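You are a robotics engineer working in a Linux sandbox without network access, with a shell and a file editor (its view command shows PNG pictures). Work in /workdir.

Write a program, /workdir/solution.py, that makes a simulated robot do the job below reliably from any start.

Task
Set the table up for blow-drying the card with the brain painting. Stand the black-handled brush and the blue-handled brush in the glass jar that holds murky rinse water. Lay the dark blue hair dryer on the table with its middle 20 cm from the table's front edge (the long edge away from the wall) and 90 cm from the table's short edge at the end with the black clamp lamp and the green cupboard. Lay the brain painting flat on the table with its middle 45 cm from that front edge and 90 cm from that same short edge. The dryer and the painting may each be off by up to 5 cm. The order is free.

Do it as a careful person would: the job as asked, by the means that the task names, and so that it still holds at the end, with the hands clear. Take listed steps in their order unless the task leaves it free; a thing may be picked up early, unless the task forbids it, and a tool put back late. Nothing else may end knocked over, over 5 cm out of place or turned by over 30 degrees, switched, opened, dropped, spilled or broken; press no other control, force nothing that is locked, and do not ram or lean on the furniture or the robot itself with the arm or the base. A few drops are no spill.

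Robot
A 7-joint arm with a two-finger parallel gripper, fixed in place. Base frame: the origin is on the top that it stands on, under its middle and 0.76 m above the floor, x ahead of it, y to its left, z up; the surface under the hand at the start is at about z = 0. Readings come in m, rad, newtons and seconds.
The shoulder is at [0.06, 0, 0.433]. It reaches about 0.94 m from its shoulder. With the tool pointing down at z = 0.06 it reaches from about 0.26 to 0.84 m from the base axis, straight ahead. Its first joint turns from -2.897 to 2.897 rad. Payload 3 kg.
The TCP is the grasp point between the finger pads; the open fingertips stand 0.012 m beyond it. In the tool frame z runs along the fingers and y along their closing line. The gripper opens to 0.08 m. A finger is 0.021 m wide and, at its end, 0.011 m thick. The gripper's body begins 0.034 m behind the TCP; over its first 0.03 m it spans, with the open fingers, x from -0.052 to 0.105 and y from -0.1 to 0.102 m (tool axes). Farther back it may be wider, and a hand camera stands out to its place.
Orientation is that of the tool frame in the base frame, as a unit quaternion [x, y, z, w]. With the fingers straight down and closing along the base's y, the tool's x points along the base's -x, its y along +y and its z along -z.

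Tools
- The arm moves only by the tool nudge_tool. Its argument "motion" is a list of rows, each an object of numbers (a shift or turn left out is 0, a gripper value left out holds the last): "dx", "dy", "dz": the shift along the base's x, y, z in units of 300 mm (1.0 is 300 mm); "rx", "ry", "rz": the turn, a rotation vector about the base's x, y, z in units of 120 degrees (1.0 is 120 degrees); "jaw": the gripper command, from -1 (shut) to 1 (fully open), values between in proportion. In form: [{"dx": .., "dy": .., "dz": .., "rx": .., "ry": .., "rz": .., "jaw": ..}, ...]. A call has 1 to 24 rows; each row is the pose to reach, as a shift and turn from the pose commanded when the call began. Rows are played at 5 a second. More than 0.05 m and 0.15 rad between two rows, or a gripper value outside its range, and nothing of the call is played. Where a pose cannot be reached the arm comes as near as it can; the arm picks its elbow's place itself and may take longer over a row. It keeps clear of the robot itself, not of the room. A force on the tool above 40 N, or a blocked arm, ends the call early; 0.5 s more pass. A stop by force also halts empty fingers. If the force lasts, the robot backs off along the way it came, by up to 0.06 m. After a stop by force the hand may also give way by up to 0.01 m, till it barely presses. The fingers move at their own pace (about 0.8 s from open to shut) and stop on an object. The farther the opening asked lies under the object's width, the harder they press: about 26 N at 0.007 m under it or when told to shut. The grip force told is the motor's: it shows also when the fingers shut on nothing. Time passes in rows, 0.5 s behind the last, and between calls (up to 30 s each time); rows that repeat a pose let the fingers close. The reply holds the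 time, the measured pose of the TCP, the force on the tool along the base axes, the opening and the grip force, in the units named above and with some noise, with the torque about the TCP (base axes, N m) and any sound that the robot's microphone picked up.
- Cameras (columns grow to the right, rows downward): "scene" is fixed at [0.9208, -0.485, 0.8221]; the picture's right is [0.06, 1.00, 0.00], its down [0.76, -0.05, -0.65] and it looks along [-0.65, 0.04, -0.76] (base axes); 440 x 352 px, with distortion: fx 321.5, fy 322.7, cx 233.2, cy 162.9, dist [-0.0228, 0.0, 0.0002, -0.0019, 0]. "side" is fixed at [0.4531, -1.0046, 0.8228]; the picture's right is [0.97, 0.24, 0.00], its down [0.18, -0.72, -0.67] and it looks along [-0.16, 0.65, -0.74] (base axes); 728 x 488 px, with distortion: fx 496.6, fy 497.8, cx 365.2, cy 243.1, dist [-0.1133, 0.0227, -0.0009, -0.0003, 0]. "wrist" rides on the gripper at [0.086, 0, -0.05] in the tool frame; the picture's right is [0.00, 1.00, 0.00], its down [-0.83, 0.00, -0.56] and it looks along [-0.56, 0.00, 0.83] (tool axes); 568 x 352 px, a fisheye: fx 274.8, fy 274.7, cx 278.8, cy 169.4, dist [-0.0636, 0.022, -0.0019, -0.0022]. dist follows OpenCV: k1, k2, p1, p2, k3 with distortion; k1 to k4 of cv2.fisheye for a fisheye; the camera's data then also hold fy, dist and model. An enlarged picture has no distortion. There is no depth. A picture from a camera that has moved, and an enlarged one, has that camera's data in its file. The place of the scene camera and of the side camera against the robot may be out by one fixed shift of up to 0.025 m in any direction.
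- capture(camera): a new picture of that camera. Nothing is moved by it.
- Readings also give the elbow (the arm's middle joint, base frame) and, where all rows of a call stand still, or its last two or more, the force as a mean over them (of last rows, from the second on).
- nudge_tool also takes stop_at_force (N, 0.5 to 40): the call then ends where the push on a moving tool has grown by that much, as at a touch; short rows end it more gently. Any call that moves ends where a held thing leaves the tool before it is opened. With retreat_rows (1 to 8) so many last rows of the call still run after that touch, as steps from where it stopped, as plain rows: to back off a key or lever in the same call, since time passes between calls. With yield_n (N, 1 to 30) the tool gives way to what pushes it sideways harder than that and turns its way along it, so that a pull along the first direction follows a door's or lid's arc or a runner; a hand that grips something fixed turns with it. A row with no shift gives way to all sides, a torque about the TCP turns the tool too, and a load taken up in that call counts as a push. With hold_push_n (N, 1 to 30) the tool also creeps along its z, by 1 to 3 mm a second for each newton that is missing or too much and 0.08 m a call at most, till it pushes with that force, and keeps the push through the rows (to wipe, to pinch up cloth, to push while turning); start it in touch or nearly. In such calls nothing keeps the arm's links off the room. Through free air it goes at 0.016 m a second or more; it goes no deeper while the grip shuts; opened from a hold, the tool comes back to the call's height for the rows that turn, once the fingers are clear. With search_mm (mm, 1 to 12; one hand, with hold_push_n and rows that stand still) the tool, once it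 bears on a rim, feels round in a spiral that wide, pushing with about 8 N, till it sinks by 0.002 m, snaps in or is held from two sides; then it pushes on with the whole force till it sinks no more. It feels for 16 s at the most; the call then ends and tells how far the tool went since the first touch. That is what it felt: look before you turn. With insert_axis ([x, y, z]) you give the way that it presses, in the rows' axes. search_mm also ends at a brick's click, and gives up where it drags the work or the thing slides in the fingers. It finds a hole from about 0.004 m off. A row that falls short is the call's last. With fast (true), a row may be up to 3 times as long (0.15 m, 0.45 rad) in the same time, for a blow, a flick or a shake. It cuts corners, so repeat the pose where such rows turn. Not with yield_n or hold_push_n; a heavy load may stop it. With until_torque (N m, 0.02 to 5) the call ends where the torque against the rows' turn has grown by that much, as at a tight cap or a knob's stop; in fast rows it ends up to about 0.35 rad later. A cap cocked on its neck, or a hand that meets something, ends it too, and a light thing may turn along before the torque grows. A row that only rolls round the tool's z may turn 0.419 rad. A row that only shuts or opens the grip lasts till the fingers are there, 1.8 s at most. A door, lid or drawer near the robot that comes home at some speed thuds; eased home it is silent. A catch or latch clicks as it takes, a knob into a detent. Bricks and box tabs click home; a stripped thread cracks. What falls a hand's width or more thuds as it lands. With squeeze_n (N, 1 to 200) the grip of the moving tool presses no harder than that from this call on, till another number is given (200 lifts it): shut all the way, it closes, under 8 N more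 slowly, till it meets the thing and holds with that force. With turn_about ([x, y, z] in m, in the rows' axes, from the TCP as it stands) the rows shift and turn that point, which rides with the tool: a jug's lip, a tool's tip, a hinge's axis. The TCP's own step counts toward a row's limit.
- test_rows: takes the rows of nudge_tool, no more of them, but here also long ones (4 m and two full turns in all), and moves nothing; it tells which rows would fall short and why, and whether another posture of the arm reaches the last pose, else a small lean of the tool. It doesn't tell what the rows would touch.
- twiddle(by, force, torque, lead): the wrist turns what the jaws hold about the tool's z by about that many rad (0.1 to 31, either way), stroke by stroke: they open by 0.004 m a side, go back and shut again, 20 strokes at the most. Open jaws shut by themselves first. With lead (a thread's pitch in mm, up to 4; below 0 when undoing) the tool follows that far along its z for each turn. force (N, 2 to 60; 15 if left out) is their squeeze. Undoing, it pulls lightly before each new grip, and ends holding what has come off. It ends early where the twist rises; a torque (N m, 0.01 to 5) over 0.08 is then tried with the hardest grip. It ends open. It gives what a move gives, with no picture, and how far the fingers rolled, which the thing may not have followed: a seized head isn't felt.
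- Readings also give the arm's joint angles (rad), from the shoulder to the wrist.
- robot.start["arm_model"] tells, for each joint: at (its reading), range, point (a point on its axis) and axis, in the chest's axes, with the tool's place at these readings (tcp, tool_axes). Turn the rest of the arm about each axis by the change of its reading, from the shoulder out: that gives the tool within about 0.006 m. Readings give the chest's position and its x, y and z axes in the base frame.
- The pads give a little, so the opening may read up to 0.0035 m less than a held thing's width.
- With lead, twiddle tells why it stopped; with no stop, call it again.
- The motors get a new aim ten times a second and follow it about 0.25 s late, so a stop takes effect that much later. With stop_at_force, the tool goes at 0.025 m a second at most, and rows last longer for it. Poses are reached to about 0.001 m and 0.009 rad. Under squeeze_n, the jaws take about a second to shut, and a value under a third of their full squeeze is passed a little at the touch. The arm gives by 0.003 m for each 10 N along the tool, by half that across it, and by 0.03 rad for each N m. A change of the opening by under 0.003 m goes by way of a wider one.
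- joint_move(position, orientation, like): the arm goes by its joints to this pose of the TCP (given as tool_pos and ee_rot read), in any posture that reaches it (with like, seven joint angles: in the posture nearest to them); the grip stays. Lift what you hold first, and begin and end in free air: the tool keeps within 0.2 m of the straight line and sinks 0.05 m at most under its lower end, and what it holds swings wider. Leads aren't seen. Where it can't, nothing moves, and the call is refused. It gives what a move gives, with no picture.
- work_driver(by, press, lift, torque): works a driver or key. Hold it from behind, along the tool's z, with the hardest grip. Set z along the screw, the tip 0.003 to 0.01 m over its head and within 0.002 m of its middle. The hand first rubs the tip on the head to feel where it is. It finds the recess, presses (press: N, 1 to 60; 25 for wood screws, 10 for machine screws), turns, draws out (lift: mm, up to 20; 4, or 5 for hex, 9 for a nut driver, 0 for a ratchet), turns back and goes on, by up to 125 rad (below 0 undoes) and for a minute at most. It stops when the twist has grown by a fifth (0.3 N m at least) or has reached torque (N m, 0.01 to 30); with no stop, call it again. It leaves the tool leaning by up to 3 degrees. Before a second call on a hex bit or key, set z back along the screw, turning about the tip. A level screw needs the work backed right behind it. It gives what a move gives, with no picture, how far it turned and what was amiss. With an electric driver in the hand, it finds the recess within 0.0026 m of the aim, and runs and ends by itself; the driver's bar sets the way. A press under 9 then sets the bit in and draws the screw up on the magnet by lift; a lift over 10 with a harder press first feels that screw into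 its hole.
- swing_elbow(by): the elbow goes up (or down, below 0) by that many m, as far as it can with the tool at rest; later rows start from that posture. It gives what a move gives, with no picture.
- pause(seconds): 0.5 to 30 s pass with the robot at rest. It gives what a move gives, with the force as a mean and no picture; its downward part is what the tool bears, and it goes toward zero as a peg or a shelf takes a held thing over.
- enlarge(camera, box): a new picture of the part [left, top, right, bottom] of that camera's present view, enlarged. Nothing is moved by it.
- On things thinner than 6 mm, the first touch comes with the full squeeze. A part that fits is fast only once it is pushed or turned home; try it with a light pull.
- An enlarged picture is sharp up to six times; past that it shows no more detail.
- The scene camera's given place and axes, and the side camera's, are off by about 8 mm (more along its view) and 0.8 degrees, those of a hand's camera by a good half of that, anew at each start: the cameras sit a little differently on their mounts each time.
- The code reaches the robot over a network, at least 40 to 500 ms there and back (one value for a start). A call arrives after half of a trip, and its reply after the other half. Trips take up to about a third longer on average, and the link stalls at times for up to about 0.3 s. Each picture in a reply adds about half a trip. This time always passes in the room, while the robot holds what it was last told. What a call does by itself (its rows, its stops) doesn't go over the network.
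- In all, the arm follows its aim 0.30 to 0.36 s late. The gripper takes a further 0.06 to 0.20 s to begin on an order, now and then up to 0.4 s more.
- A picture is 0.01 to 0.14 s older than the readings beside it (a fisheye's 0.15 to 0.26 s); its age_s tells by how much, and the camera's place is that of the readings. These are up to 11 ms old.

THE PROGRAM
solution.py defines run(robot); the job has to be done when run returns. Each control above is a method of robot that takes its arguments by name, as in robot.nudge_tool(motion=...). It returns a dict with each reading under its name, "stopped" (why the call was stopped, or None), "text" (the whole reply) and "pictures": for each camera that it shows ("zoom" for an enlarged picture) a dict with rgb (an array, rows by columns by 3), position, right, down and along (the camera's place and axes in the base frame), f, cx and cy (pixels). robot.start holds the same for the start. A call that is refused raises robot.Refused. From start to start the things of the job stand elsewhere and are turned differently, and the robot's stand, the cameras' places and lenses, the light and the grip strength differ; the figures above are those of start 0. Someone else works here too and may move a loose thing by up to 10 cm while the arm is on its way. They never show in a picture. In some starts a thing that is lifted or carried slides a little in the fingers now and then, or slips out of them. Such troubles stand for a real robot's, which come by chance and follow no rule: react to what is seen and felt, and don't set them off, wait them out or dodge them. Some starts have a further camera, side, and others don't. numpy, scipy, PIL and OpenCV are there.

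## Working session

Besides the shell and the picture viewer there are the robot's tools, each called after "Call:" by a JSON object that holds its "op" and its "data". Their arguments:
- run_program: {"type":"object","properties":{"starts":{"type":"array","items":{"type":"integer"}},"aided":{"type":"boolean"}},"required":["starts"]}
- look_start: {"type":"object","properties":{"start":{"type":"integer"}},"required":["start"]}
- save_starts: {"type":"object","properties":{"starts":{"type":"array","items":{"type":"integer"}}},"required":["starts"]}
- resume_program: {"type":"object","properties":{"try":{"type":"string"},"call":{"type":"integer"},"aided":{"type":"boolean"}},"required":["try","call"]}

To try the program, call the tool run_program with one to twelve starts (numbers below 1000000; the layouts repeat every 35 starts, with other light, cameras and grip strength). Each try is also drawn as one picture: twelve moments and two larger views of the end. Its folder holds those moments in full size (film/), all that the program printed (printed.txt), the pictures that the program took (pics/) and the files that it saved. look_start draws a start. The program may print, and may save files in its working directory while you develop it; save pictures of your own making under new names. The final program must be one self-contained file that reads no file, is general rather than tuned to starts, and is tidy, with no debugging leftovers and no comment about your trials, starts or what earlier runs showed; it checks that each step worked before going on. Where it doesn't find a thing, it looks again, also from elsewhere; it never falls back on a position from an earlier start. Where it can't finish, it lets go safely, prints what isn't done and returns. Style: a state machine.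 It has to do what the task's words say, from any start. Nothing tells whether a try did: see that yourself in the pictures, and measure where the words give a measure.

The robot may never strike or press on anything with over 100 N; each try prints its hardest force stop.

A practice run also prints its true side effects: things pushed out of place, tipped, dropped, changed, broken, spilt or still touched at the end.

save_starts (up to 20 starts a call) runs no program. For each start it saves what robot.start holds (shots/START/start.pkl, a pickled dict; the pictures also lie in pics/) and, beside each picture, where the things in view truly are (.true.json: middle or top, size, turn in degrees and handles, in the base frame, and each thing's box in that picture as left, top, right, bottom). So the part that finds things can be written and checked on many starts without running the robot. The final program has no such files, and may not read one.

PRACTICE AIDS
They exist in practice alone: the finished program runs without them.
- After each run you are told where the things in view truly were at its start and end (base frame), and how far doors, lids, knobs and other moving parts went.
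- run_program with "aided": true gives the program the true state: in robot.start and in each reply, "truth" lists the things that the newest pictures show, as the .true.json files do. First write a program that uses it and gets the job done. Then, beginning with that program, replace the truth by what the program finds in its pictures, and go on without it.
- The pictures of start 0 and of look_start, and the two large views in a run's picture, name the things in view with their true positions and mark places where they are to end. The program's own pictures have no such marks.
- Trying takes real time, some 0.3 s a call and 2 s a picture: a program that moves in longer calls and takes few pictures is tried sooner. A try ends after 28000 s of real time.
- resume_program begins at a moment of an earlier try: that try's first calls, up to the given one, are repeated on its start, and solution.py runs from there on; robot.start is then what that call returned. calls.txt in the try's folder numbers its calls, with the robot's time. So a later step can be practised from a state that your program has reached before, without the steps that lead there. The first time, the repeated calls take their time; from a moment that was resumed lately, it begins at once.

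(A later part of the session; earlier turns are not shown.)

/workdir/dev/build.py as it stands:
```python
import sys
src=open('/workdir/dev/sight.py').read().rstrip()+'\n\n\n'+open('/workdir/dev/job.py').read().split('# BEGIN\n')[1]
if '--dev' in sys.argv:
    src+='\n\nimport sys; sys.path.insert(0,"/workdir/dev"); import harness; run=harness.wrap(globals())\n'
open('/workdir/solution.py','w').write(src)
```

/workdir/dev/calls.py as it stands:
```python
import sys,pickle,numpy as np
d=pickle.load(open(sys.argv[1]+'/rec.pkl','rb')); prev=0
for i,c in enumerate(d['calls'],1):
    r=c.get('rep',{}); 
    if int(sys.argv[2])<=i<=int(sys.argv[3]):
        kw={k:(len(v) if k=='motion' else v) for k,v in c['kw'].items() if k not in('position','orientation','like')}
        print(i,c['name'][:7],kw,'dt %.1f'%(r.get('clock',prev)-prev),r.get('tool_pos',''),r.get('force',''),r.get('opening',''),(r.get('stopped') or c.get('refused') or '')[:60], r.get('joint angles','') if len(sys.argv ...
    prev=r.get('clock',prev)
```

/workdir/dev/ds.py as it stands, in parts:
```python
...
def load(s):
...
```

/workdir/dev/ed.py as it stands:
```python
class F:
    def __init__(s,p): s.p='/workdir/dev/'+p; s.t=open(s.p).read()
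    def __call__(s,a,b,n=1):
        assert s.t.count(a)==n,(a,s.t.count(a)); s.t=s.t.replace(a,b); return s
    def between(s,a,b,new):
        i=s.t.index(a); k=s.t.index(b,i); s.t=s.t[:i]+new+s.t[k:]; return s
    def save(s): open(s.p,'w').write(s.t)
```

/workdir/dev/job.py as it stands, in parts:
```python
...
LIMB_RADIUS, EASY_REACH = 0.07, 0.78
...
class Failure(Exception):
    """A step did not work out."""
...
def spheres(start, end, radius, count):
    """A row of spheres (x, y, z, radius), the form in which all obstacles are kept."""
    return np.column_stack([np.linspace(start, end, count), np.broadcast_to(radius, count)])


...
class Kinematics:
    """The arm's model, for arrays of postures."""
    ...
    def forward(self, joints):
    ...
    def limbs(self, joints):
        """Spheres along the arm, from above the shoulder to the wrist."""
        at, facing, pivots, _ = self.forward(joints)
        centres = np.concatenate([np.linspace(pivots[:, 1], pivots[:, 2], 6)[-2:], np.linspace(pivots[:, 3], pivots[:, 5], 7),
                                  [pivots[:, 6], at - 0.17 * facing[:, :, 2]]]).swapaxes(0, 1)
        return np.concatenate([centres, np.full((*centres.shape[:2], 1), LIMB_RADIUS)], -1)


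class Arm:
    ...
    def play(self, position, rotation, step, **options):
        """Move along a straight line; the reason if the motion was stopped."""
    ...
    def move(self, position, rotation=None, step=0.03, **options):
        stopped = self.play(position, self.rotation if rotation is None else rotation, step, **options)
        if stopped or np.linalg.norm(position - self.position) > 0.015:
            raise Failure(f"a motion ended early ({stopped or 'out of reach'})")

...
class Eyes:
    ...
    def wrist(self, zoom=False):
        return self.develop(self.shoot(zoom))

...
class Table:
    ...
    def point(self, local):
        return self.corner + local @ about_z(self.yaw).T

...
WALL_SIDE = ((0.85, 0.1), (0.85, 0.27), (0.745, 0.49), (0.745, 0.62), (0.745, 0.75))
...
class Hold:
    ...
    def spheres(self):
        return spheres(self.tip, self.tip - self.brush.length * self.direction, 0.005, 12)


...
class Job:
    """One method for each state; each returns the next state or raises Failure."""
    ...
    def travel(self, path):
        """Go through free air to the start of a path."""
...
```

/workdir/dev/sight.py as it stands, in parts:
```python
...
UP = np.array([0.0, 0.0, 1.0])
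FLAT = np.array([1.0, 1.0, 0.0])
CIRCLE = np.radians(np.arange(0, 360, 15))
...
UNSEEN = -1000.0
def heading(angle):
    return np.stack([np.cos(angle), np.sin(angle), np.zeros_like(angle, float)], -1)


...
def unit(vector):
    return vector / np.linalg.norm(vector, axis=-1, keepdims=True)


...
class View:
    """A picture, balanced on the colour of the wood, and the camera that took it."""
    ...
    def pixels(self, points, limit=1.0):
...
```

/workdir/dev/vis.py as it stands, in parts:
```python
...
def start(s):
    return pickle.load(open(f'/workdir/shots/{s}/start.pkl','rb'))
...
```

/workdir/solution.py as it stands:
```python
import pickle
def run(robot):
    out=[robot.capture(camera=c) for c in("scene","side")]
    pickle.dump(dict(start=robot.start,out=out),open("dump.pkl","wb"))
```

Call:
{"op": "resume_program", "data": {"try": "runs/019_start80", "call": 209}}

```text
start 80: the program ran to its end; ended at 332 s after 2 calls; force stops 0; side effects: none; picture: runs/030_start80/film.png
truly, at the start (base frame, m): flat brush middle [0.277, -0.344, 0.004], turned 75.0 degrees; rinse water jar middle [0.079, -0.346, 0.053], turned 103.0 degrees; round brush middle [0.168, -0.597, 0.004], turned -127.0 degrees; hair dryer middle [0.563, -0.457, 0.046], turned -131.0 degrees; work table front strip top [0.265, -0.654, 0.0], turned -45.0 degrees; brain painting middle [0.553, -0.32, 0.001]; paint-stained table middle top [0.439, -0.368, 0.0], turned -45.0 degrees; dryer heat switch middle [0.5, -0.48, 0.041], slid to 0.016 (shut 0.0, open 0.016); dryer speed switch middle [0.517, -0.49, 0.045], slid to -0.0 (shut 0.0, open 0.016); black lamp head middle [0.442, -0.039, 0.422], turned to -0.0 degrees (shut -25.0, open 40.0); dryer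 filter lid middle [0.542, -0.589, 0.047], turned to -0.0 degrees (shut 0.0, open 110.0); burnt sienna paint pan middle [0.57, -0.178, 0.008], turned -43.0 degrees; sap green paint pan middle [0.552, -0.161, 0.008], turned -43.0 degrees; lamp black paint pan middle [0.588, -0.195, 0.008], turned -43.0 degrees; violet paint pan middle [0.534, -0.144, 0.008], turned -43.0 degrees; speckled paint box middle [0.561, -0.165, 0.009], turned -43.0 degrees
truly, at the end (base frame, m): flat brush middle [0.058, -0.331, 0.096], turned -60.0 degrees; rinse water jar middle [0.079, -0.346, 0.053], turned 103.0 degrees; round brush middle [0.065, -0.328, 0.085], turned -52.0 degrees; hair dryer middle [0.392, -0.679, 0.046], turned 20.0 degrees; work table front strip top [0.265, -0.654, 0.0], turned -45.0 degrees; brain painting middle [0.553, -0.32, 0.001]; paint-stained table middle top [0.439, -0.368, 0.0], turned -45.0 degrees; viridian paint pan middle [0.623, -0.228, 0.008], turned -43.0 degrees; olive green paint pan middle [0.641, -0.244, 0.008], turned -43.0 degrees; yellow ochre paint pan middle [0.659, -0.261, 0.008], turned -43.0 degrees; paint box with a sponge middle [0.668, -0.265, 0.009], turned -43.0 degrees; lamp black paint pan middle [0.588, -0.195, 0.008], turned -43.0 degrees; sepia paint pan middle [0.677, -0.278, 0.008], turned -43.0 degrees; burnt sienna paint pan middle [0.57, -0.178, 0.008], turned -43.0 degrees; white paint pan middle [0.695, -0.295, 0.008], turned -43.0 degrees; turquoise paint pan middle [0.648, -0.202, 0.008], turned -43.0 degrees
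truly, parts that move: dryer heat switch slides from 0 (shut) to 16 (open) mm: 16 at the start, 16 to 16 on the way, 16 at the end; dryer speed switch slides from 0 (shut) to 16 (open) mm: -0 at the start, -0 to -0 on the way, -0 at the end; black lamp head turns from -25 (shut) to 40 (open) degrees: -0 at the start, -0 to -0 on the way, -0 at the end; dryer filter lid turns from 0 (shut) to 110 (open) degrees: -0 at the start, -0 to -0 on the way, -0 at the end
```

```bash
cd /workdir/dev; cat > w3.py <<'E'
import pickle,sys
from job import *
def draw(pic,rep,K,scale=2):
    v=View(pic); im=cv2.resize(pic['rgb'],None,fx=scale,fy=scale)
    L=K.limbs(np.array([rep['joint angles']]))[0]
    for c in L:
        ray=unit(c[:3]-v.place); a=unit(np.cross(ray,v.axes[0]))
        px=v.pixels(c[:3]+c[3]*heading(CIRCLE)@[a,np.cross(ray,a),ray])
        if (px!=UNSEEN).all(): cv2.polylines(im,[(px*scale).astype(int)],True,(0,255,0))
    return im
if __name__=='__main__':
  d=pickle.load(open('../runs/030_start80/dump.pkl','rb')); K=Kinematics(pickle.load(open('../runs/022_start80/rec.pkl','rb'))['start'])
  ims=[draw(p,d['start'],K,s) for o,s in zip(d['out'],(1.39,1)) for p in o['pictures'].values()]
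  ims=[i[:488] for i in ims]
  ims2=[]
  for s in(9,21,32):
    st=pickle.load(open(f'../shots/{s}/start.pkl','rb')); ims2.append(draw(st['pictures']['side'],st,Kinematics(st),1)[:,140:586])
  a,b=np.hstack(ims),np.hstack(ims2); w=min(a.shape[1],b.shape[1])
  cv2.imwrite('../tmp/a.png',np.vstack([a[:,:w],b[:,:w]])[...,::-1])
  print(K.pivots,K.axes)
E
python3 w3.py
```

```text
[[ 6.0000000e-02  1.2400000e-04  4.3290000e-01]
 [ 6.0000000e-02  1.2400000e-04  4.3290000e-01]
 [ 6.1500680e-02 -1.5754000e-03  7.4890000e-01]
 [ 1.1602548e-01 -6.3553600e-02  7.4830000e-01]
 [ 3.2912244e-01 -3.0586840e-01  5.2440000e-01]
 [ 3.2912244e-01 -3.0586840e-01  5.2440000e-01]
 [ 3.8714888e-01 -3.7194520e-01  4.1740000e-01]] [[ 0.00000000e+00  0.00000000e+00  1.00000000e+00]
 [ 7.50270550e-01  6.61130927e-01  0.00000000e+00]
 [ 4.80207205e-03 -5.49793351e-03  9.99973356e-01]
 [ 7.50972949e-01  6.60332969e-01  0.00000000e+00]
 [ 4.51321751e-01 -5.13338157e-01 -7.29926444e-01]
 [ 7.50923337e-01  6.60389379e-01 -9.99983190e-05]
 [-9.99599990e-05 -1.00039999e-04 -9.99999990e-01]]
```

View /workdir/tmp/a.png

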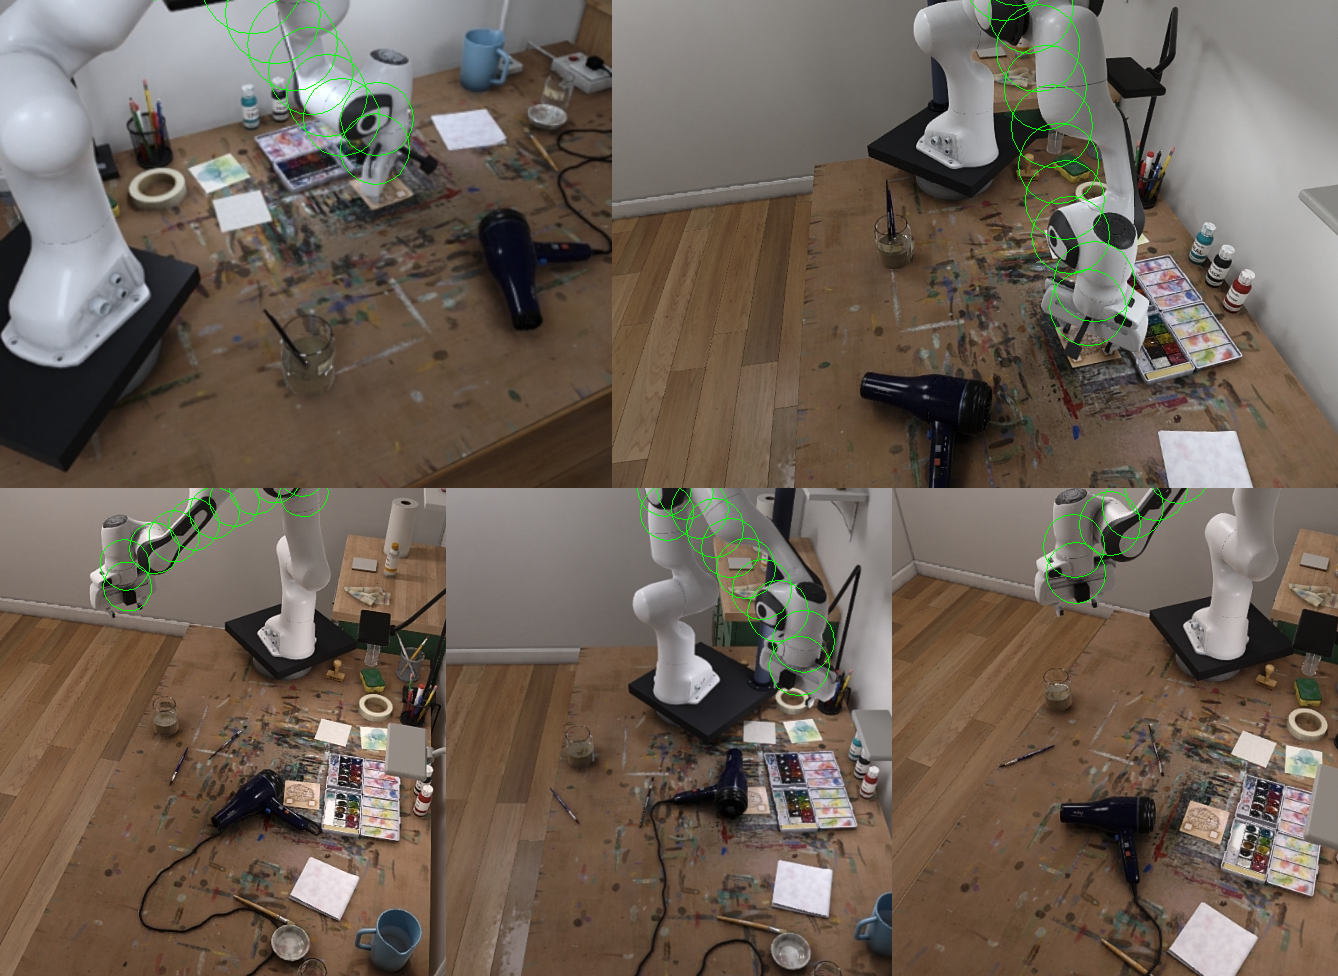

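```bash
cd /workdir/dev; python3 - <<'E'
from ed import F
F('job.py').between('        """Spheres along the arm, from above','        return np.concatenate([centres, np.full','''        """Spheres along the arm: the wide elbow, the forearm with its bulge on one side, and the wrist."""
        at, facing, pivots, axes = self.forward(joints)
        centres = np.stack([pivots[:, 2] - 0.06 * axes[:, 2], *(pivots[:, 3] + side * axes[:, 3] for side in (-0.045, 0.045)),
                            *(pivots[:, 5] - back * axes[:, 4] + side * axes[:, 5] for back, side in FOREARM),
                            *(at - back * facing[:, :, 2] for back in (0.1, 0.17, 0.23))], 1)
''')('''LIMB_RADIUS, EASY_REACH = 0.07, 0.78
''','''LIMB_RADIUS, EASY_REACH = 0.07, 0.78
FOREARM = ((0.0, 0.0), (0.0, 0.06), (0.07, 0.06), (0.13, 0.04), (0.19, 0.015), (0.25, 0.0), (0.31, 0.0), (0.37, 0.0))
''')('''WALL_SIDE = ((0.85, 0.1), (0.85, 0.27), (0.745, 0.49), (0.745, 0.62), (0.745, 0.75))
''','''WALL_SIDE = ((0.85, 0.1), (0.85, 0.27), (0.81, 0.44), (0.745, 0.62), (0.745, 0.75))
LAMP_HEAD = ((0.44, 0.685, 0.42), (0.54, 0.685, 0.42))
''')('''            rows += [spheres(*self.table.point([(0.2, *row), (1.4, *row)]), 0.1, 16) for row in WALL_SIDE]
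''','''            rows += [spheres(*self.table.point([(0.2, *row), (1.4, *row)]), 0.1, 16) for row in WALL_SIDE]
            rows.append(spheres(*self.table.point(LAMP_HEAD), 0.07, 4))
''').save()
E
python3 w3.py >/dev/null; cat p1.py
```

```text
# planner on true layouts
import sys; sys.path.insert(0,'/workdir/dev')
from job import *
import vis,time,types
np.set_printoptions(precision=2,suppress=True,linewidth=200)
NAMES={'round brush':BRUSHES[0],'flat brush':BRUSHES[1]}
def true_scene(T,table):
    sc=Scene(); sc.table=table
    c=lambda n:np.array(T[n]['centre'])*FLAT
    sc.jar=Sighting(c('rinse water jar'),0,1)
    y=np.radians(T['hair dryer']['yaw']); sc.dryer=Sighting(c('hair dryer')+about_z(y)@[0,0.071,0],y,1)
    k=np.array(T['brain painting']['corners']); sc.card=Sighting(c('brain painting'),np.arctan2(*(k[1]-k[0])[1::-1]),1)
    for n,b in NAMES.items():
        y=np.radians(T[n]['yaw']); sc.lying[b]=Sighting(c(n)-(b.tip+b.butt)/2*heading(y),y,1)
    return sc
def setup(s):
    st=vis.start(s); o,a,u,v=vis.frame(s)
    sc=true_scene(vis.things(s),Table(np.array([*o,0]),a))
    arm=Arm(types.SimpleNamespace(start=st))
    return st,sc,Planner(Kinematics(st),arm,sc)
def simulate(s,st,sc,P):
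    out=[]; t=time.time(); cam=np.array(st['pictures']['scene']['position'])
    for it in range(8):
        for b in list(sc.lying):
            p=P.brush_grasp(b)
            if p: break
        else: p=None
        if p:
            seen=sc.lying.pop(b); _,_,skew,reach=p.choice; d=heading(seen.yaw+skew)
            h=Hold(b,b.length-reach,d@p.rotations[-1])
            P.arm.joints=p.joints
            q=P.insertion(h,cam)
            out.append('%s f%d t%d s%d e%d'%(b.name[:4],p.choice[0],round(np.degrees(p.choice[1])),round(np.degrees(skew)),reach*1000))
            if q is None: out.append('NOINS'); continue
            try: r=len(P.route(q.joints,h.spheres()))
            except Failure: r='NOROUTE'
            out.append('b%d l%d d%d r%s;'%(np.degrees(abs(wrap(q.choice[0]-np.arctan2(*(cam-sc.jar.place)[1::-1])))),round(np.degrees(q.choice[1])),q.choice[3]*1000,r))
            e=-heading(q.choice[0]); f=sc.jar.place-0.031*e+0.008*UP
            sc.standing[b]=(f,f+b.length*unit(0.062*e+0.097*UP)); P.arm.joints=q.joints
            continue
        for b in list(sc.lying):
            p=P.brush_fetch(b)
            if p: break
        else: p=None
        if p:
            sh=p.positions[4]-p.positions[2]; sc.lying[b].place=sc.lying[b].place+sh
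            out.append('FETCH %s %s t%d r%d x%d;'%(b.name[:4],np.round((sh@about_z(sc.table.yaw))[:2]*100),np.degrees(p.choice[2]),np.degrees(p.choice[3]),p.choice[4]*1000)); continue
        way=list(filter(None,(P.brush_grasp(b,False) for b in sc.lying)))
        if way or not sc.dryer_is_placed(0.02):
            p=P.dryer_move(way,True)
            if not p: out.append('NODRYER'); break
            R=p.rotations[-1]@p.rotations[0].T; turn=np.arctan2(R[1,0],R[0,0])
            sc.dryer=Sighting((p.positions[-2]-R@(p.positions[1]-sc.dryer.place))*FLAT,sc.dryer.yaw+turn,1)
            out.append('%s h%d t%d lean%d up%d;'%('dry' if sc.dryer_is_placed(.01) else 'PARK',round(np.degrees(wrap(sc.dryer.yaw-sc.table.yaw))-81),np.degrees(turn),np.degrees(np.arccos(-p.rotations[0][2,2])),round(100*(p.positions[2,2]-p.positions[1,2]))))
            continue
        break
    if sc.lying: out.append('LEFT')
    out.append('card' if P.card_slide() else 'NOCARD')
    return ' '.join(out)+' %.0fs'%(time.time()-t)
if __name__=='__main__':
    for s in map(int,sys.argv[1:]) if sys.argv[1:] else range(35):
        print(s,simulate(s,*setup(s)),flush=True)
```

View /workdir/tmp/a.png

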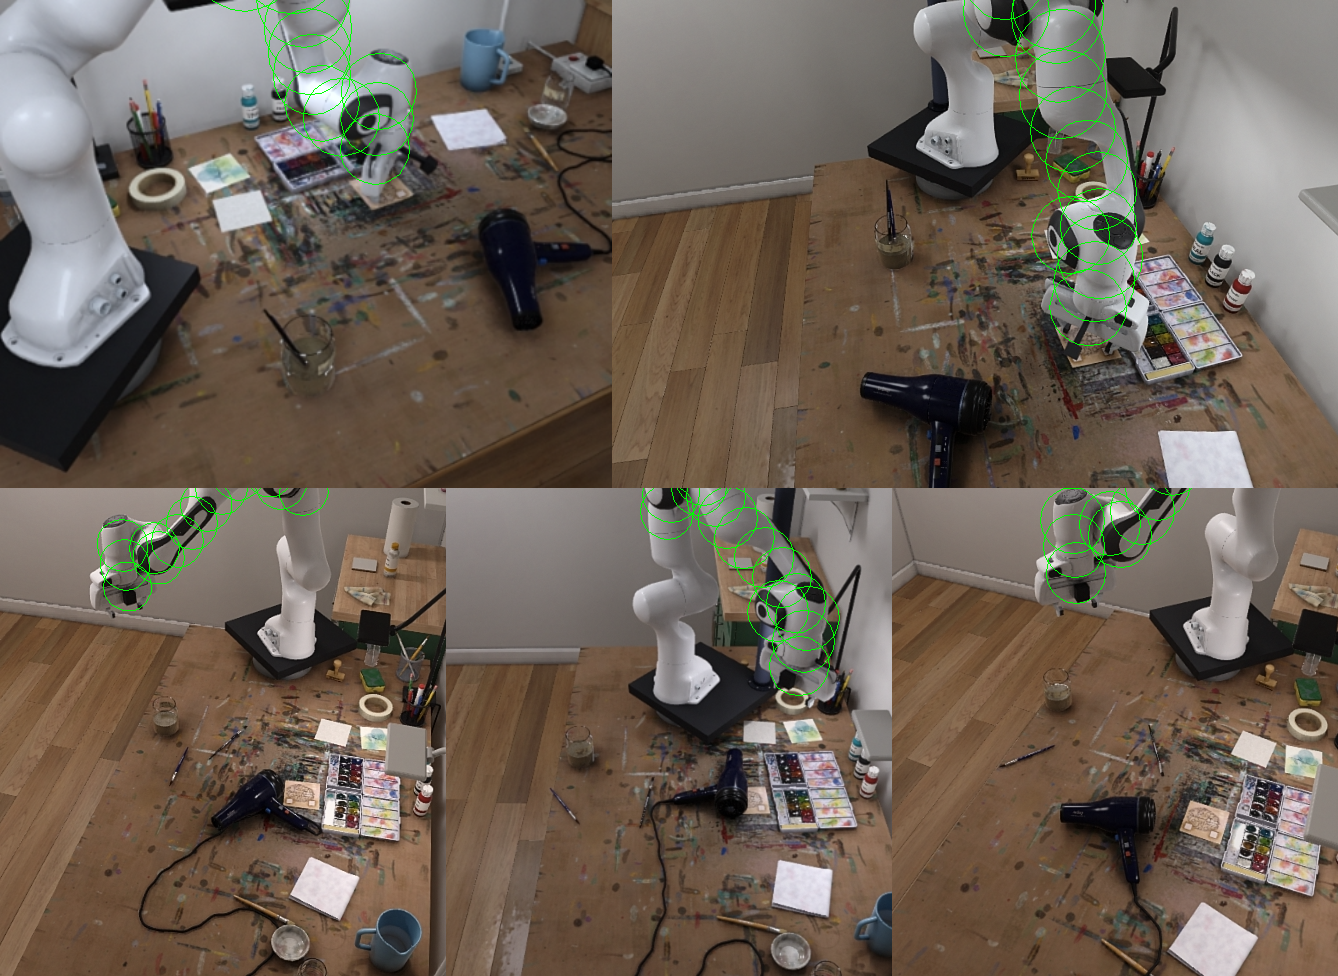

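```bash
cd /workdir/dev; python3 w2.py '016*' '022*' | cut -c1-80; sed -i "s/out.append('card' if P.card_slide() else 'NOCARD')/p=P.card_slide(); out.append('card q3=%.1f'%p.joints[2] if p else 'NOCARD')/" p1.py; (python3 p1.py $(seq 0 17) > ../tmp/p1a.txt & python3 p1.py $(seq 18 34) > ../tmp/p1b.txt; wait); cat ../tmp/p1a.txt ../tmp/p1b.txt
```

```text
016_start11 0.002@267 GRASP_DRYER 2; 0.002@265 GRASP_DRYER 2; 0.026@365 SLIDE_CA
016_start12 0.026@309 SLIDE_CARD 5; 0.026@310 SLIDE_CARD 5; 0.028@306 SLIDE_CARD
016_start13 0.028@199 SLIDE_CARD 5; 0.030@195 SLIDE_CARD 5; 0.046@1 FIND_TABLE h
016_start14 0.028@252 SLIDE_CARD 5; 0.028@253 SLIDE_CARD 5; 0.029@249 SLIDE_CARD
016_start15 0.024@264 SLIDE_CARD 5; 0.024@265 SLIDE_CARD 5; 0.027@261 SLIDE_CARD
016_start6 0.025@196 SLIDE_CARD 5; 0.025@197 SLIDE_CARD 5; 0.027@193 SLIDE_CARD 
016_start8 0.025@191 SLIDE_CARD 5; 0.025@192 SLIDE_CARD 5; 0.026@188 SLIDE_CARD 
016_start9 0.026@250 SLIDE_CARD 5; 0.026@251 SLIDE_CARD 5; 0.026@247 SLIDE_CARD 
022_start80 0.025@211 GRASP_DRYER 2; 0.025@213 GRASP_DRYER 2; 0.026@274 SLIDE_CA
0 blue f1 t10 s0 e45 b132 l15 d18 r3; FETCH blac [-4. -2.] t-10 r0 x30; blac f0 t10 s0 e56 b132 l15 d18 r3; dry h15 t-15 lean15 up5; card q3=0.4 7s
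1 blue f0 t10 s0 e45 b123 l15 d18 r3; blac f1 t10 s0 e45 b123 l15 d18 r3; dry h15 t-81 lean15 up5; card q3=0.4 5s
2 blue f1 t10 s0 e45 b97 l5 d18 r3; blac f1 t10 s0 e45 b97 l5 d18 r3; dry h-15 t63 lean0 up5; card q3=-0.0 4s
3 blue f1 t10 s0 e56 b130 l15 d18 r3; blac f0 t10 s0 e45 b130 l15 d18 r3; dry h-45 t121 lean23 up5; card q3=0.4 5s
4 blue f0 t10 s0 e45 b125 l15 d18 r2; blac f0 t10 s0 e45 b125 l15 d18 r3; dry h15 t-133 lean11 up5; card q3=0.4 3s
5 blac f1 t10 s0 e45 b106 l15 d18 r3; FETCH blue [-16.  -6.] t-20 r0 x-15; blue f1 t10 s0 e45 b121 l15 d18 r3; dry h15 t-124 lean11 up5; card q3=0.4 6s
6 blue f1 t10 s0 e45 b131 l15 d18 r3; blac f0 t10 s0 e45 b108 l15 d18 r3; dry h0 t-11 lean15 up5; card q3=0.4 4s
7 blue f1 t10 s0 e45 b95 l5 d18 r3; blac f1 t10 s0 e45 b95 l5 d18 r3; dry h15 t1 lean25 up5; card q3=0.4 3s
8 blue f0 t10 s0 e70 b104 l5 d35 r3; blac f0 t10 s0 e45 b119 l15 d18 r3; dry h0 t2 lean15 up5; card q3=0.4 3s
9 blue f0 t10 s0 e45 b96 l5 d18 r3; blac f1 t10 s0 e45 b128 l15 d18 r3; dry h15 t-48 lean15 up5; card q3=0.4 3s
10 blue f1 t10 s0 e45 b128 l15 d18 r3; blac f0 t10 s0 e45 b128 l15 d18 r3; dry h-15 t151 lean7 up5; card q3=0.4 3s
11 blue f0 t10 s0 e45 b124 l15 d18 r3; blac f0 t10 s0 e45 b124 l15 d18 r3; dry h-15 t145 lean15 up5; card q3=0.4 4s
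12 blue f1 t10 s0 e45 b126 l15 d18 r3; blac f1 t10 s0 e45 b126 l15 d18 r3; dry h-15 t47 lean14 up5; card q3=0.4 3s
13 blue f0 t10 s0 e45 b136 l15 d18 r3; blac f0 t10 s0 e45 b136 l15 d18 r3; dry h15 t-72 lean15 up5; card q3=0.4 3s
14 blue f1 t10 s0 e45 b124 l15 d18 r3; blac f0 t10 s0 e70 b124 l15 d18 r3; dry h15 t-78 lean0 up5; card q3=0.4 2s
15 blue f1 t10 s0 e45 b127 l15 d18 r3; blac f1 t10 s0 e45 b127 l15 d18 r3; dry h15 t-45 lean8 up5; card q3=0.4 3s
16 blue f0 t10 s0 e45 b112 l5 d18 r3; blac f1 t10 s0 e45 b112 l5 d18 r3; dry h15 t-4 lean15 up5; card q3=-0.0 4s
17 blue f1 t10 s0 e45 b135 l15 d18 r3; blac f0 t10 s0 e45 b120 l15 d18 r3; dry h15 t3 lean28 up5; card q3=0.4 3s
18 blue f0 t18 s0 e36 b136 l15 d18 r3; blac f1 t10 s0 e45 b121 l15 d18 r3; dry h-15 t58 lean15 up5; card q3=0.4 3s
19 blue f0 t10 s0 e45 b125 l15 d18 r3; blac f1 t10 s0 e45 b110 l5 d18 r3; dry h-15 t151 lean14 up5; card q3=0.0 3s
20 blue f0 t10 s0 e45 b133 l15 d18 r3; blac f0 t10 s0 e45 b133 l15 d18 r3; dry h15 t8 lean34 up5; card q3=0.4 4s
21 blue f1 t10 s0 e45 b127 l15 d18 r5; blac f0 t10 s0 e45 b127 l15 d18 r3; dry h-15 t73 lean0 up5; card q3=-0.0 3s
22 blac f0 t10 s0 e45 b116 l15 d18 r3; FETCH blue [-6.  6.] t0 r0 x0; blue f1 t10 s0 e45 b131 l15 d18 r3; dry h0 t2 lean15 up5; card q3=0.4 4s
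23 blac f0 t10 s0 e45 b121 l15 d18 r3; FETCH blue [5. 1.] t-10 r0 x0; blue f1 t10 s0 e45 b133 l5 d35 r5; dry h-90 t81 lean34 up5; card q3=0.4 5s
24 blue f1 t10 s0 e45 b96 l5 d18 r5; blac f1 t10 s0 e45 b96 l5 d18 r3; dry h-75 t98 lean25 up5; card q3=0.4 3s
25 blue f0 t18 s0 e36 b127 l15 d18 r3; blac f1 t10 s0 e45 b127 l15 d18 r3; dry h15 t-80 lean0 up5; card q3=0.4 3s
26 blue f1 t10 s0 e45 b128 l15 d18 r3; blac f0 t10 s0 e45 b128 l15 d18 r3; dry h-15 t32 lean15 up5; card q3=-0.0 4s
27 blue f1 t10 s0 e45 b130 l15 d18 r3; blac f1 t10 s0 e45 b130 l15 d18 r3; dry h15 t-76 lean0 up5; card q3=0.4 3s
28 blue f0 t10 s0 e45 b134 l15 d18 r1; blac f1 t10 s0 e45 b120 l15 d35 r3; dry h15 t-71 lean7 up5; card q3=0.4 4s
29 blue f0 t10 s0 e45 b131 l15 d18 r3; blac f0 t10 s0 e45 b131 l15 d18 r3; dry h-15 t69 lean15 up5; card q3=0.4 4s
30 blac f1 t10 s0 e45 b137 l15 d18 r3; FETCH blue [-7. 11.] t0 r14 x0; blue f1 t10 s0 e56 b137 l5 d18 r3; dry h0 t-11 lean15 up5; card q3=0.4 7s
31 blac f1 t10 s0 e45 b110 l15 d18 r3; FETCH blue [-9.  2.] t0 r-10 x0; blue f0 t10 s0 e45 b95 l5 d18 r2; dry h-15 t58 lean15 up5; card q3=0.4 6s
32 blue f1 t10 s0 e45 b132 l15 d18 r3; blac f0 t10 s0 e45 b132 l15 d18 r3; dry h15 t-12 lean15 up5; card q3=0.4 3s
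33 blue f1 t10 s0 e45 b91 l5 d18 r3; blac f0 t10 s0 e45 b106 l5 d18 r3; dry h15 t-33 lean14 up5; card q3=0.4 3s
34 blue f0 t10 s0 e45 b120 l15 d18 r3; blac f0 t10 s0 e45 b120 l15 d18 r3; dry h0 t-9 lean15 up5; card q3=0.4 3s
```

```bash
cd /workdir/dev; python3 - <<'E'
from ed import F
F('job.py')('''            elif self.hold and arm.opening > 0.0015:
                self.travel(self.path)
''','''            elif self.hold and arm.opening > 0.0015:
                arm.move(arm.position * FLAT + max(arm.position[2], CLEAR_HEIGHT) * UP, step=0.015)
                self.travel(self.path)
''')("arm.play(arm.position * FLAT + 0.26 * UP, arm.rotation, 0.02)","arm.play(arm.position * FLAT + CLEAR_HEIGHT * UP, arm.rotation, 0.02)")('''TOLERANCE, LAST_TOLERANCE = 0.025, 0.045
''','''CLEAR_HEIGHT = 0.26
TOLERANCE, LAST_TOLERANCE = 0.025, 0.045
''').save()
E
python3 build.py --dev; cat >> ../solution.py <<'E'
_n={'w':0,'l':0}
_w=Job.watch_jar
def _watch(self):
    _n['w']+=1
    if _n['w'] in(2,5): raise Failure('forced')
    return _w(self)
Job.watch_jar=_watch
_l=Job.lay_dryer
def _lay(self):
    _n['l']+=1
    if _n['l']==1:
        self.arm.move(self.path.positions[4],self.path.rotations[4],step=0.02); raise Failure('forced')
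    return _l(self)
Job.lay_dryer=_lay
E
```

```text
(no output)
```

Call:
{"op": "run_program", "data": {"starts": [81,57], "aided": true}}

```text
start 81: the program ran to its end; ended at 1111 s after 602 calls; force stops 1, the hardest at 40 N; side effects: none; picture: runs/031_start81/film.png
truly, at the start (base frame, m): flat brush middle [0.39, -0.564, 0.004], turned -28.0 degrees; rinse water jar middle [0.052, -0.39, 0.053], turned 49.0 degrees; round brush middle [0.128, -0.597, 0.004], turned 52.0 degrees; hair dryer middle [0.533, -0.433, 0.046], turned -124.0 degrees; work table front strip top [0.265, -0.654, 0.0], turned -45.0 degrees; brain painting middle [0.553, -0.32, 0.001]; paint-stained table middle top [0.439, -0.368, 0.0], turned -45.0 degrees
truly, at the end (base frame, m): flat brush middle [0.067, -0.382, 0.087], turned -142.0 degrees; rinse water jar middle [0.052, -0.39, 0.053], turned 49.0 degrees; round brush middle [0.065, -0.376, 0.082], turned -130.0 degrees; hair dryer middle [0.392, -0.68, 0.046], turned 8.0 degrees; work table front strip top [0.265, -0.654, 0.0], turned -45.0 degrees; brain painting middle [0.564, -0.499, 0.001]; paint-stained table middle top [0.439, -0.368, 0.0], turned -45.0 degrees
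truly, parts that move: dryer heat switch slides from 0 (shut) to 16 (open) mm: 16 at the start, 16 to 16 on the way, 16 at the end; dryer speed switch slides from 0 (shut) to 16 (open) mm: -0 at the start, -0 to -0 on the way, -0 at the end; dryer filter lid turns from 0 (shut) to 110 (open) degrees: -0 at the start, -0 to -0 on the way, -0 at the end; black lamp head turns from -25 (shut) to 40 (open) degrees: -0 at the start, -0 to -0 on the way, -0 at the end; cool shot button slides from 0 (shut) to 4 (open) mm: -0 at the start, -0 to -0 on the way, -0 at the end; white lamp head turns from -25 (shut) to 40 (open) degrees: -0 at the start, -0 to -0 on the way, -0 at the end
STAND_BRUSH: forced
STAND_BRUSH: forced
GRASP_DRYER: a motion ended early (stopped in row 7: the held thing left the tool; the commanded pose is now the measured one)
LAY_DRYER: forced
Done.

start 57: the program ran to its end; ended at 1174 s after 672 calls; force stops 1, the hardest at 40 N; side effects: none; picture: runs/031_start57/film.png
truly, at the start (base frame, m): flat brush middle [0.41, -0.416, 0.004], turned 44.0 degrees; rinse water jar middle [0.194, -0.54, 0.053], turned -108.0 degrees; round brush middle [0.337, -0.723, 0.004], turned -179.0 degrees; hair dryer middle [0.623, -0.504, 0.046], turned 34.0 degrees; work table front strip top [0.265, -0.654, 0.0], turned -45.0 degrees; brain painting middle [0.553, -0.32, 0.001]; paint-stained table middle top [0.439, -0.368, 0.0], turned -45.0 degrees; black lamp head middle [0.442, -0.039, 0.422], turned to -0.0 degrees (shut -25.0, open 40.0)
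truly, at the end (base frame, m): flat brush middle [0.177, -0.538, 0.087], turned -20.0 degrees; rinse water jar middle [0.194, -0.54, 0.053], turned -108.0 degrees; round brush middle [0.188, -0.531, 0.076], turned -27.0 degrees; hair dryer middle [0.397, -0.68, 0.046], turned 8.0 degrees; work table front strip top [0.265, -0.654, 0.0], turned -45.0 degrees; brain painting middle [0.564, -0.497, 0.001]; paint-stained table middle top [0.439, -0.368, 0.0], turned -45.0 degrees; cool shot button middle [0.426, -0.662, 0.031], slid to -0.0 (shut 0.0, open 0.004); dryer speed switch middle [0.452, -0.685, 0.045], slid to -0.0 (shut 0.0, open 0.016); dryer filter lid middle [0.498, -0.593, 0.047], turned to -0.0 degrees (shut 0.0, open 110.0); dryer heat switch middle [0.459, -0.704, 0.041], slid to 0.016 (shut 0.0, open 0.016)
truly, parts that move: black lamp head turns from -25 (shut) to 40 (open) degrees: -0 at the start, -0 to -0 on the way, -0 at the end; cool shot button slides from 0 (shut) to 4 (open) mm: -0 at the start, -0 to -0 on the way, -0 at the end; dryer filter lid turns from 0 (shut) to 110 (open) degrees: -0 at the start, -0 to -0 on the way, -0 at the end; dryer speed switch slides from 0 (shut) to 16 (open) mm: -0 at the start, -0 to -0 on the way, -0 at the end; dryer heat switch slides from 0 (shut) to 16 (open) mm: 16 at the start, 16 to 16 on the way, 16 at the end; white lamp head turns from -25 (shut) to 40 (open) degrees: -0 at the start, -0 to -0 on the way, -0 at the end
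STAND_BRUSH: forced
STAND_BRUSH: a motion ended early (the held thing left the tool; the commanded pose is now the measured one)
STAND_BRUSH: forced
GRASP_BRUSH: the hand met something on its way
LAY_DRYER: forced
Done.
```

```bash
cd /workdir/dev; python3 chk.py 031; python3 w2.py '031*'; for s in 81 57; do grep -n -B7 -A4 "passed its limit" ../runs/031_start$s/log.txt | cut -c1-170; echo; done; grep -A7 "forced" ../runs/031_start81/log.txt | cut -c1-150
```

```text
start57 TSgb!Sggb!SgbFgb!Sg!Sgbdl!SdlScS 140:brushbla5=0.43/5 152:brushbla1=0.38N 217:brushbla1=0.43/9 223:brushbla2=0.45/6 [267SPIKE/TB 468:jar1=0.13N
start81 TSgb!SgbFgb!Sgbd!Sdl!SdlScS [188SPIKE/TB
031_start57 0.043@616 SLIDE_CARD 5; 0.043@617 SLIDE_CARD 5; 0.044@613 SLIDE_CARD 5;
031_start81 0.040@549 SLIDE_CARD 5; 0.040@550 SLIDE_CARD 5; 0.044@422 GRASP_DRYER 2;
48-[166   316]    grip 1.00 -> 0.0799
49-[179   334]    find_jar  3 score 0.62  err [1 1] 0.2s
50-[179   334]    find_standing blue- 3 score 1.00  err [2 3 4] 1.2s
51-[179   334] CHOOSE  
52-[179   334] FETCH_BRUSH black-handled brush [ 2.     0.     0.     0.    -0.089]
53-[183   344]    find_brush black 1 score 0.48  err [ 2 -1  0] 0.8s
54-[185   349]    grip -0.55 -> 0.0175
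55:[188   359]    stop: row 2: the force on the tool passed its limit at 40 [0.3423, -0.5367, 0.0122] [-0.3, 0.8, 1.0]
56-[188   359]    grip -0.70 -> 0.0117
57-[189   360]    stop: row 4: the force on the tool changed by as much as  [0.3431, -0.5381, 0.0122] [-0.8, 0.0, 0.3]
58-[190   362]    grip -0.82 -> 0.0073
59-[191   364]    stop: row 4: the force on the tool changed by as much as  [0.3428, -0.5383, 0.0122] [0.0, -0.4, 0.9]

75-[245   428]    grip 1.00 -> 0.0796
76-[258   449]    find_jar  3 score 0.62  err [0 0] 0.2s
77-[258   449]    find_standing black 3 score 0.94  err [-1  0  3] 1.1s
78-[258   449] CHOOSE  
79-[258   449] FETCH_BRUSH blue-handled brush [0. 1. 0. 0. 0.]
80-[262   458]    find_brush blue- 1 score 1.00  err [ 3  1 -1] 0.3s
81-[264   462]    grip -0.55 -> 0.0182
82:[267   472]    stop: row 1: the force on the tool passed its limit at 40 [0.3259, -0.7205, 0.0121] [0.9, -1.9, 0.9]
83-[267   472]    grip -0.70 -> 0.0118
84-[268   473]    stop: row 2: the force on the tool changed by as much as  [0.3258, -0.7206, 0.0121] [-0.1, 0.0, -0.2]
85-[269   476]    grip -0.82 -> 0.0075
86-[270   477]    stop: row 3: the force on the tool changed by as much as  [0.3256, -0.7214, 0.0121] [0.6, 0.1, 0.6]

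[ 88   159] PRINT STAND_BRUSH: forced
[ 88   159] RECOVER  
[ 96   180]    grip -0.35 -> 0.0261
[ 99   188]    grip 1.00 -> 0.0797
[ 99   188] SURVEY  
[126   226]    find_dryer  10 score 0.63  err [-2  1 -1] 0.9s
[126   226]    find_card  10 score 0.83  err [-1  1] 0.7s
[126   226]    find_jar  10 score 0.83  err [1 0] 2.0s
--
[260   489] PRINT STAND_BRUSH: forced
[260   489] RECOVER  
[268   508]    grip -0.35 -> 0.0265
[271   515]    grip 1.00 -> 0.0802
[271   515] SURVEY  
[295   545]    find_dryer  10 score 0.63  err [-2  1 -1] 0.9s
[295   545]    find_card  10 score 0.85  err [-2  1] 0.8s
[295   545]    find_jar  10 score 0.79  err [1 0] 2.1s
--
[425   801] PRINT LAY_DRYER: forced
[425   801] RECOVER  
[426   805]    stop: row 7: the force on the tool changed by as much as  [0.5241, -0.4926, 0.045] [-0.1, -0.6, -2.4]
[427   806]    grip 1.00 -> 0.0798
[428   808]    grip 1.00 -> 0.0798
[431   815]    grip 1.00 -> 0.0798
[431   815] SURVEY  
[458   851]    find_dryer  10 score 0.61  err [-1 -1 -1] 0.9s
```

```bash
cd /workdir/dev; grep -h "FETCH_BRUSH" ../runs/01[4-8]*/log.txt ../runs/031*/log.txt | cut -c1-100; grep -l "passed its limit" ../runs/*/log.txt; python3 calls.py ../runs/031_start81 184 196;  python3 calls.py ../runs/031_start57 263 273; python3 - <<'E'
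import pickle
d=pickle.load(open('/workdir/runs/031_start81/rec.pkl','rb'))
for i in (186,187): print(d['calls'][i]['rep']['text'])
E
```

```text
[ 94   153] FETCH_BRUSH blue-handled brush [40.     1.    -0.175  0.     0.   ]
[107   180] PRINT FETCH_BRUSH: a motion ended early (stopped in row 8: the force on the tool passed 
[141   249] FETCH_BRUSH blue-handled brush [14.     1.     0.     0.314  0.   ]
[ 95   160] FETCH_BRUSH blue-handled brush [17.     1.     0.    -0.175  0.   ]
[ 94   150] FETCH_BRUSH blue-handled brush [23.     1.    -0.175 -0.244  0.   ]
[ 95   162] FETCH_BRUSH black-handled brush [ 4.     0.    -0.175  0.     0.   ]
[109   196] PRINT FETCH_BRUSH: a motion ended early (stopped in row 2: the force on the tool passed 
[104   174] FETCH_BRUSH blue-handled brush [ 0.     0.     0.     0.    -0.015]
[161   272] FETCH_BRUSH blue-handled brush [3.   1.   0.   0.   0.03]
[102   161] FETCH_BRUSH blue-handled brush [0.    1.    0.    0.314 0.   ]
[156   257] FETCH_BRUSH black-handled brush [ 0.     0.     0.175  0.314 -0.05 ]
[211   348] PRINT FETCH_BRUSH: the black-handled brush has not come along
[148   230] FETCH_BRUSH black-handled brush [1. 0. 0. 0. 0.]
[110   199] FETCH_BRUSH black-handled brush [ 2.     0.     0.     0.    -0.089]
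[107   175] FETCH_BRUSH black-handled brush [2. 1. 0. 0. 0.]
[258   449] FETCH_BRUSH blue-handled brush [0. 1. 0. 0. 0.]
[179   334] FETCH_BRUSH black-handled brush [ 2.     0.     0.     0.    -0.089]
../runs/007_start7/log.txt
../runs/011_start0/log.txt
../runs/014_start23/log.txt
../runs/015_start37/log.txt
../runs/031_start57/log.txt
../runs/031_start81/log.txt
184 nudge_t {'motion': 4} dt 3.0 [0.3423, -0.54, 0.1428] [0.2, -0.9, 0.4] 0.0799  
185 nudge_t {'motion': 3} dt 2.1 [0.3423, -0.54, 0.1427] [-0.1, 0.4, -0.2] 0.0175  
186 nudge_t {'motion': 13, 'stop_at_force': 4} dt 6.3 [0.3427, -0.5377, 0.0188] [-0.3, 0.5, 0.0] 0.0175  
187 nudge_t {'motion': 8, 'stop_at_force': 3} dt 2.6 [0.342, -0.537, 0.0122] [-1.3, -1.5, 1.9] 0.0174  
188 nudge_t {'motion': 3} dt 1.1 [0.3423, -0.5367, 0.0122] [-0.3, 0.8, 1.0] 0.0117 stopped in row 2: the force on the tool passed its limit at  
189 nudge_t {'motion': 4, 'stop_at_force': 3} dt 1.5 [0.3431, -0.5381, 0.0122] [-0.8, 0.0, 0.3] 0.0117 stopped in row 4: the force on the tool changed by as much a 
190 nudge_t {'motion': 3} dt 1.8 [0.3431, -0.5381, 0.0122] [0.0, -0.2, 0.3] 0.0073  
191 nudge_t {'motion': 4, 'stop_at_force': 3} dt 1.6 [0.3428, -0.5383, 0.0122] [0.0, -0.4, 0.9] 0.0072 stopped in row 4: the force on the tool changed by as much a 
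192 nudge_t {'motion': 3} dt 2.1 [0.3429, -0.5383, 0.0122] [0.3, 0.5, -1.1] 0.0052  
193 nudge_t {'motion': 3} dt 1.6 [0.343, -0.5382, 0.0163] [0.0, 0.1, -0.4] 0.0052  
194 nudge_t {'motion': 9} dt 2.7 [0.3454, -0.5883, 0.0157] [0.3, 0.0, 0.5] 0.0052  
195 nudge_t {'motion': 3} dt 2.0 [0.3454, -0.5883, 0.0157] [0.4, -0.1, 0.4] 0.0123  
196 nudge_t {'motion': 11} dt 3.1 [0.3433, -0.5879, 0.1426] [0.0, -0.3, 0.0] 0.0123  
263 nudge_t {'motion': 4} dt 2.3 [0.3256, -0.7209, 0.1426] [0.6, 0.2, -0.3] 0.0796  
264 nudge_t {'motion': 3} dt 2.1 [0.3256, -0.7209, 0.1425] [-0.3, 0.8, -0.1] 0.0182  
265 nudge_t {'motion': 13, 'stop_at_force': 4} dt 6.2 [0.3242, -0.7239, 0.0185] [-0.5, 0.4, -0.4] 0.0182  
266 nudge_t {'motion': 8, 'stop_at_force': 3} dt 2.5 [0.3256, -0.7209, 0.0121] [-0.7, -1.5, 2.3] 0.0181  
267 nudge_t {'motion': 3} dt 0.9 [0.3259, -0.7205, 0.0121] [0.9, -1.9, 0.9] 0.0118 stopped in row 1: the force on the tool passed its limit at  
268 nudge_t {'motion': 4, 'stop_at_force': 3} dt 1.2 [0.3258, -0.7206, 0.0121] [-0.1, 0.0, -0.2] 0.0119 stopped in row 2: the force on the tool changed by as much a 
269 nudge_t {'motion': 3} dt 2.5 [0.3258, -0.7207, 0.0121] [0.3, 0.3, 0.1] 0.0075  
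270 nudge_t {'motion': 4, 'stop_at_force': 3} dt 1.3 [0.3256, -0.7214, 0.0121] [0.6, 0.1, 0.6] 0.0077 stopped in row 3: the force on the tool changed by as much a 
271 nudge_t {'motion': 3} dt 1.5 [0.3256, -0.7213, 0.0121] [0.5, 0.1, -0.2] 0.0066  
272 nudge_t {'motion': 3} dt 1.5 [0.3257, -0.7215, 0.0155] [0.3, -0.5, -0.4] 0.0066  
273 nudge_t {'motion': 14} dt 3.6 [0.2802, -0.6441, 0.0149] [1.0, -0.1, 0.8] 0.0066  
clock: 357.9
tool_pos: [0.342, -0.537, 0.0122]
ee_rot: [0.24, 0.971, 0.0, -0.002]
force: [-1.3, -1.5, 1.9]
mean force: [-0.83, 0.15, 1.65]
wrist_torque: [0.0, -0.01, -0.03]
opening: 0.0174
grasp_force: 0.1
joint angles: [-1.084, 0.953, -0.003, 1.826, 0.002, 0.365, -0.6]
elbow: [0.2035, -0.2715, 0.5481]
joints allow a turn about the tool's z of: [3.316, -3.665]
chest position: [-0.0001, -0.0, 0.4329]
chest axes: [[1.0, 0.0, 0.0], [0.0, 1.0, 0.0], [0.0, 0.0, 1.0]]
clock: 359.0
tool_pos: [0.3423, -0.5367, 0.0122]
ee_rot: [0.24, 0.971, 0.0, -0.002]
force: [-0.3, 0.8, 1.0]
mean force: [-1.14, -0.11, 3.47]
wrist_torque: [-0.02, -0.02, -0.02]
opening: 0.0117
grasp_force: 0.1
joint angles: [-1.084, 0.953, -0.003, 1.826, 0.002, 0.365, -0.6]
elbow: [0.2035, -0.2715, 0.5481]
joints allow a turn about the tool's z of: [3.316, -3.665]
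chest position: [-0.0001, -0.0, 0.4329]
chest axes: [[1.0, 0.0, 0.0], [0.0, 1.0, 0.0], [0.0, 0.0, 1.0]]
stops so far: 1, the hardest at 40 N
stopped in row 2: the force on the tool passed its limit at 40 N (the readings are from after the stop); the commanded pose is now the measured one
```

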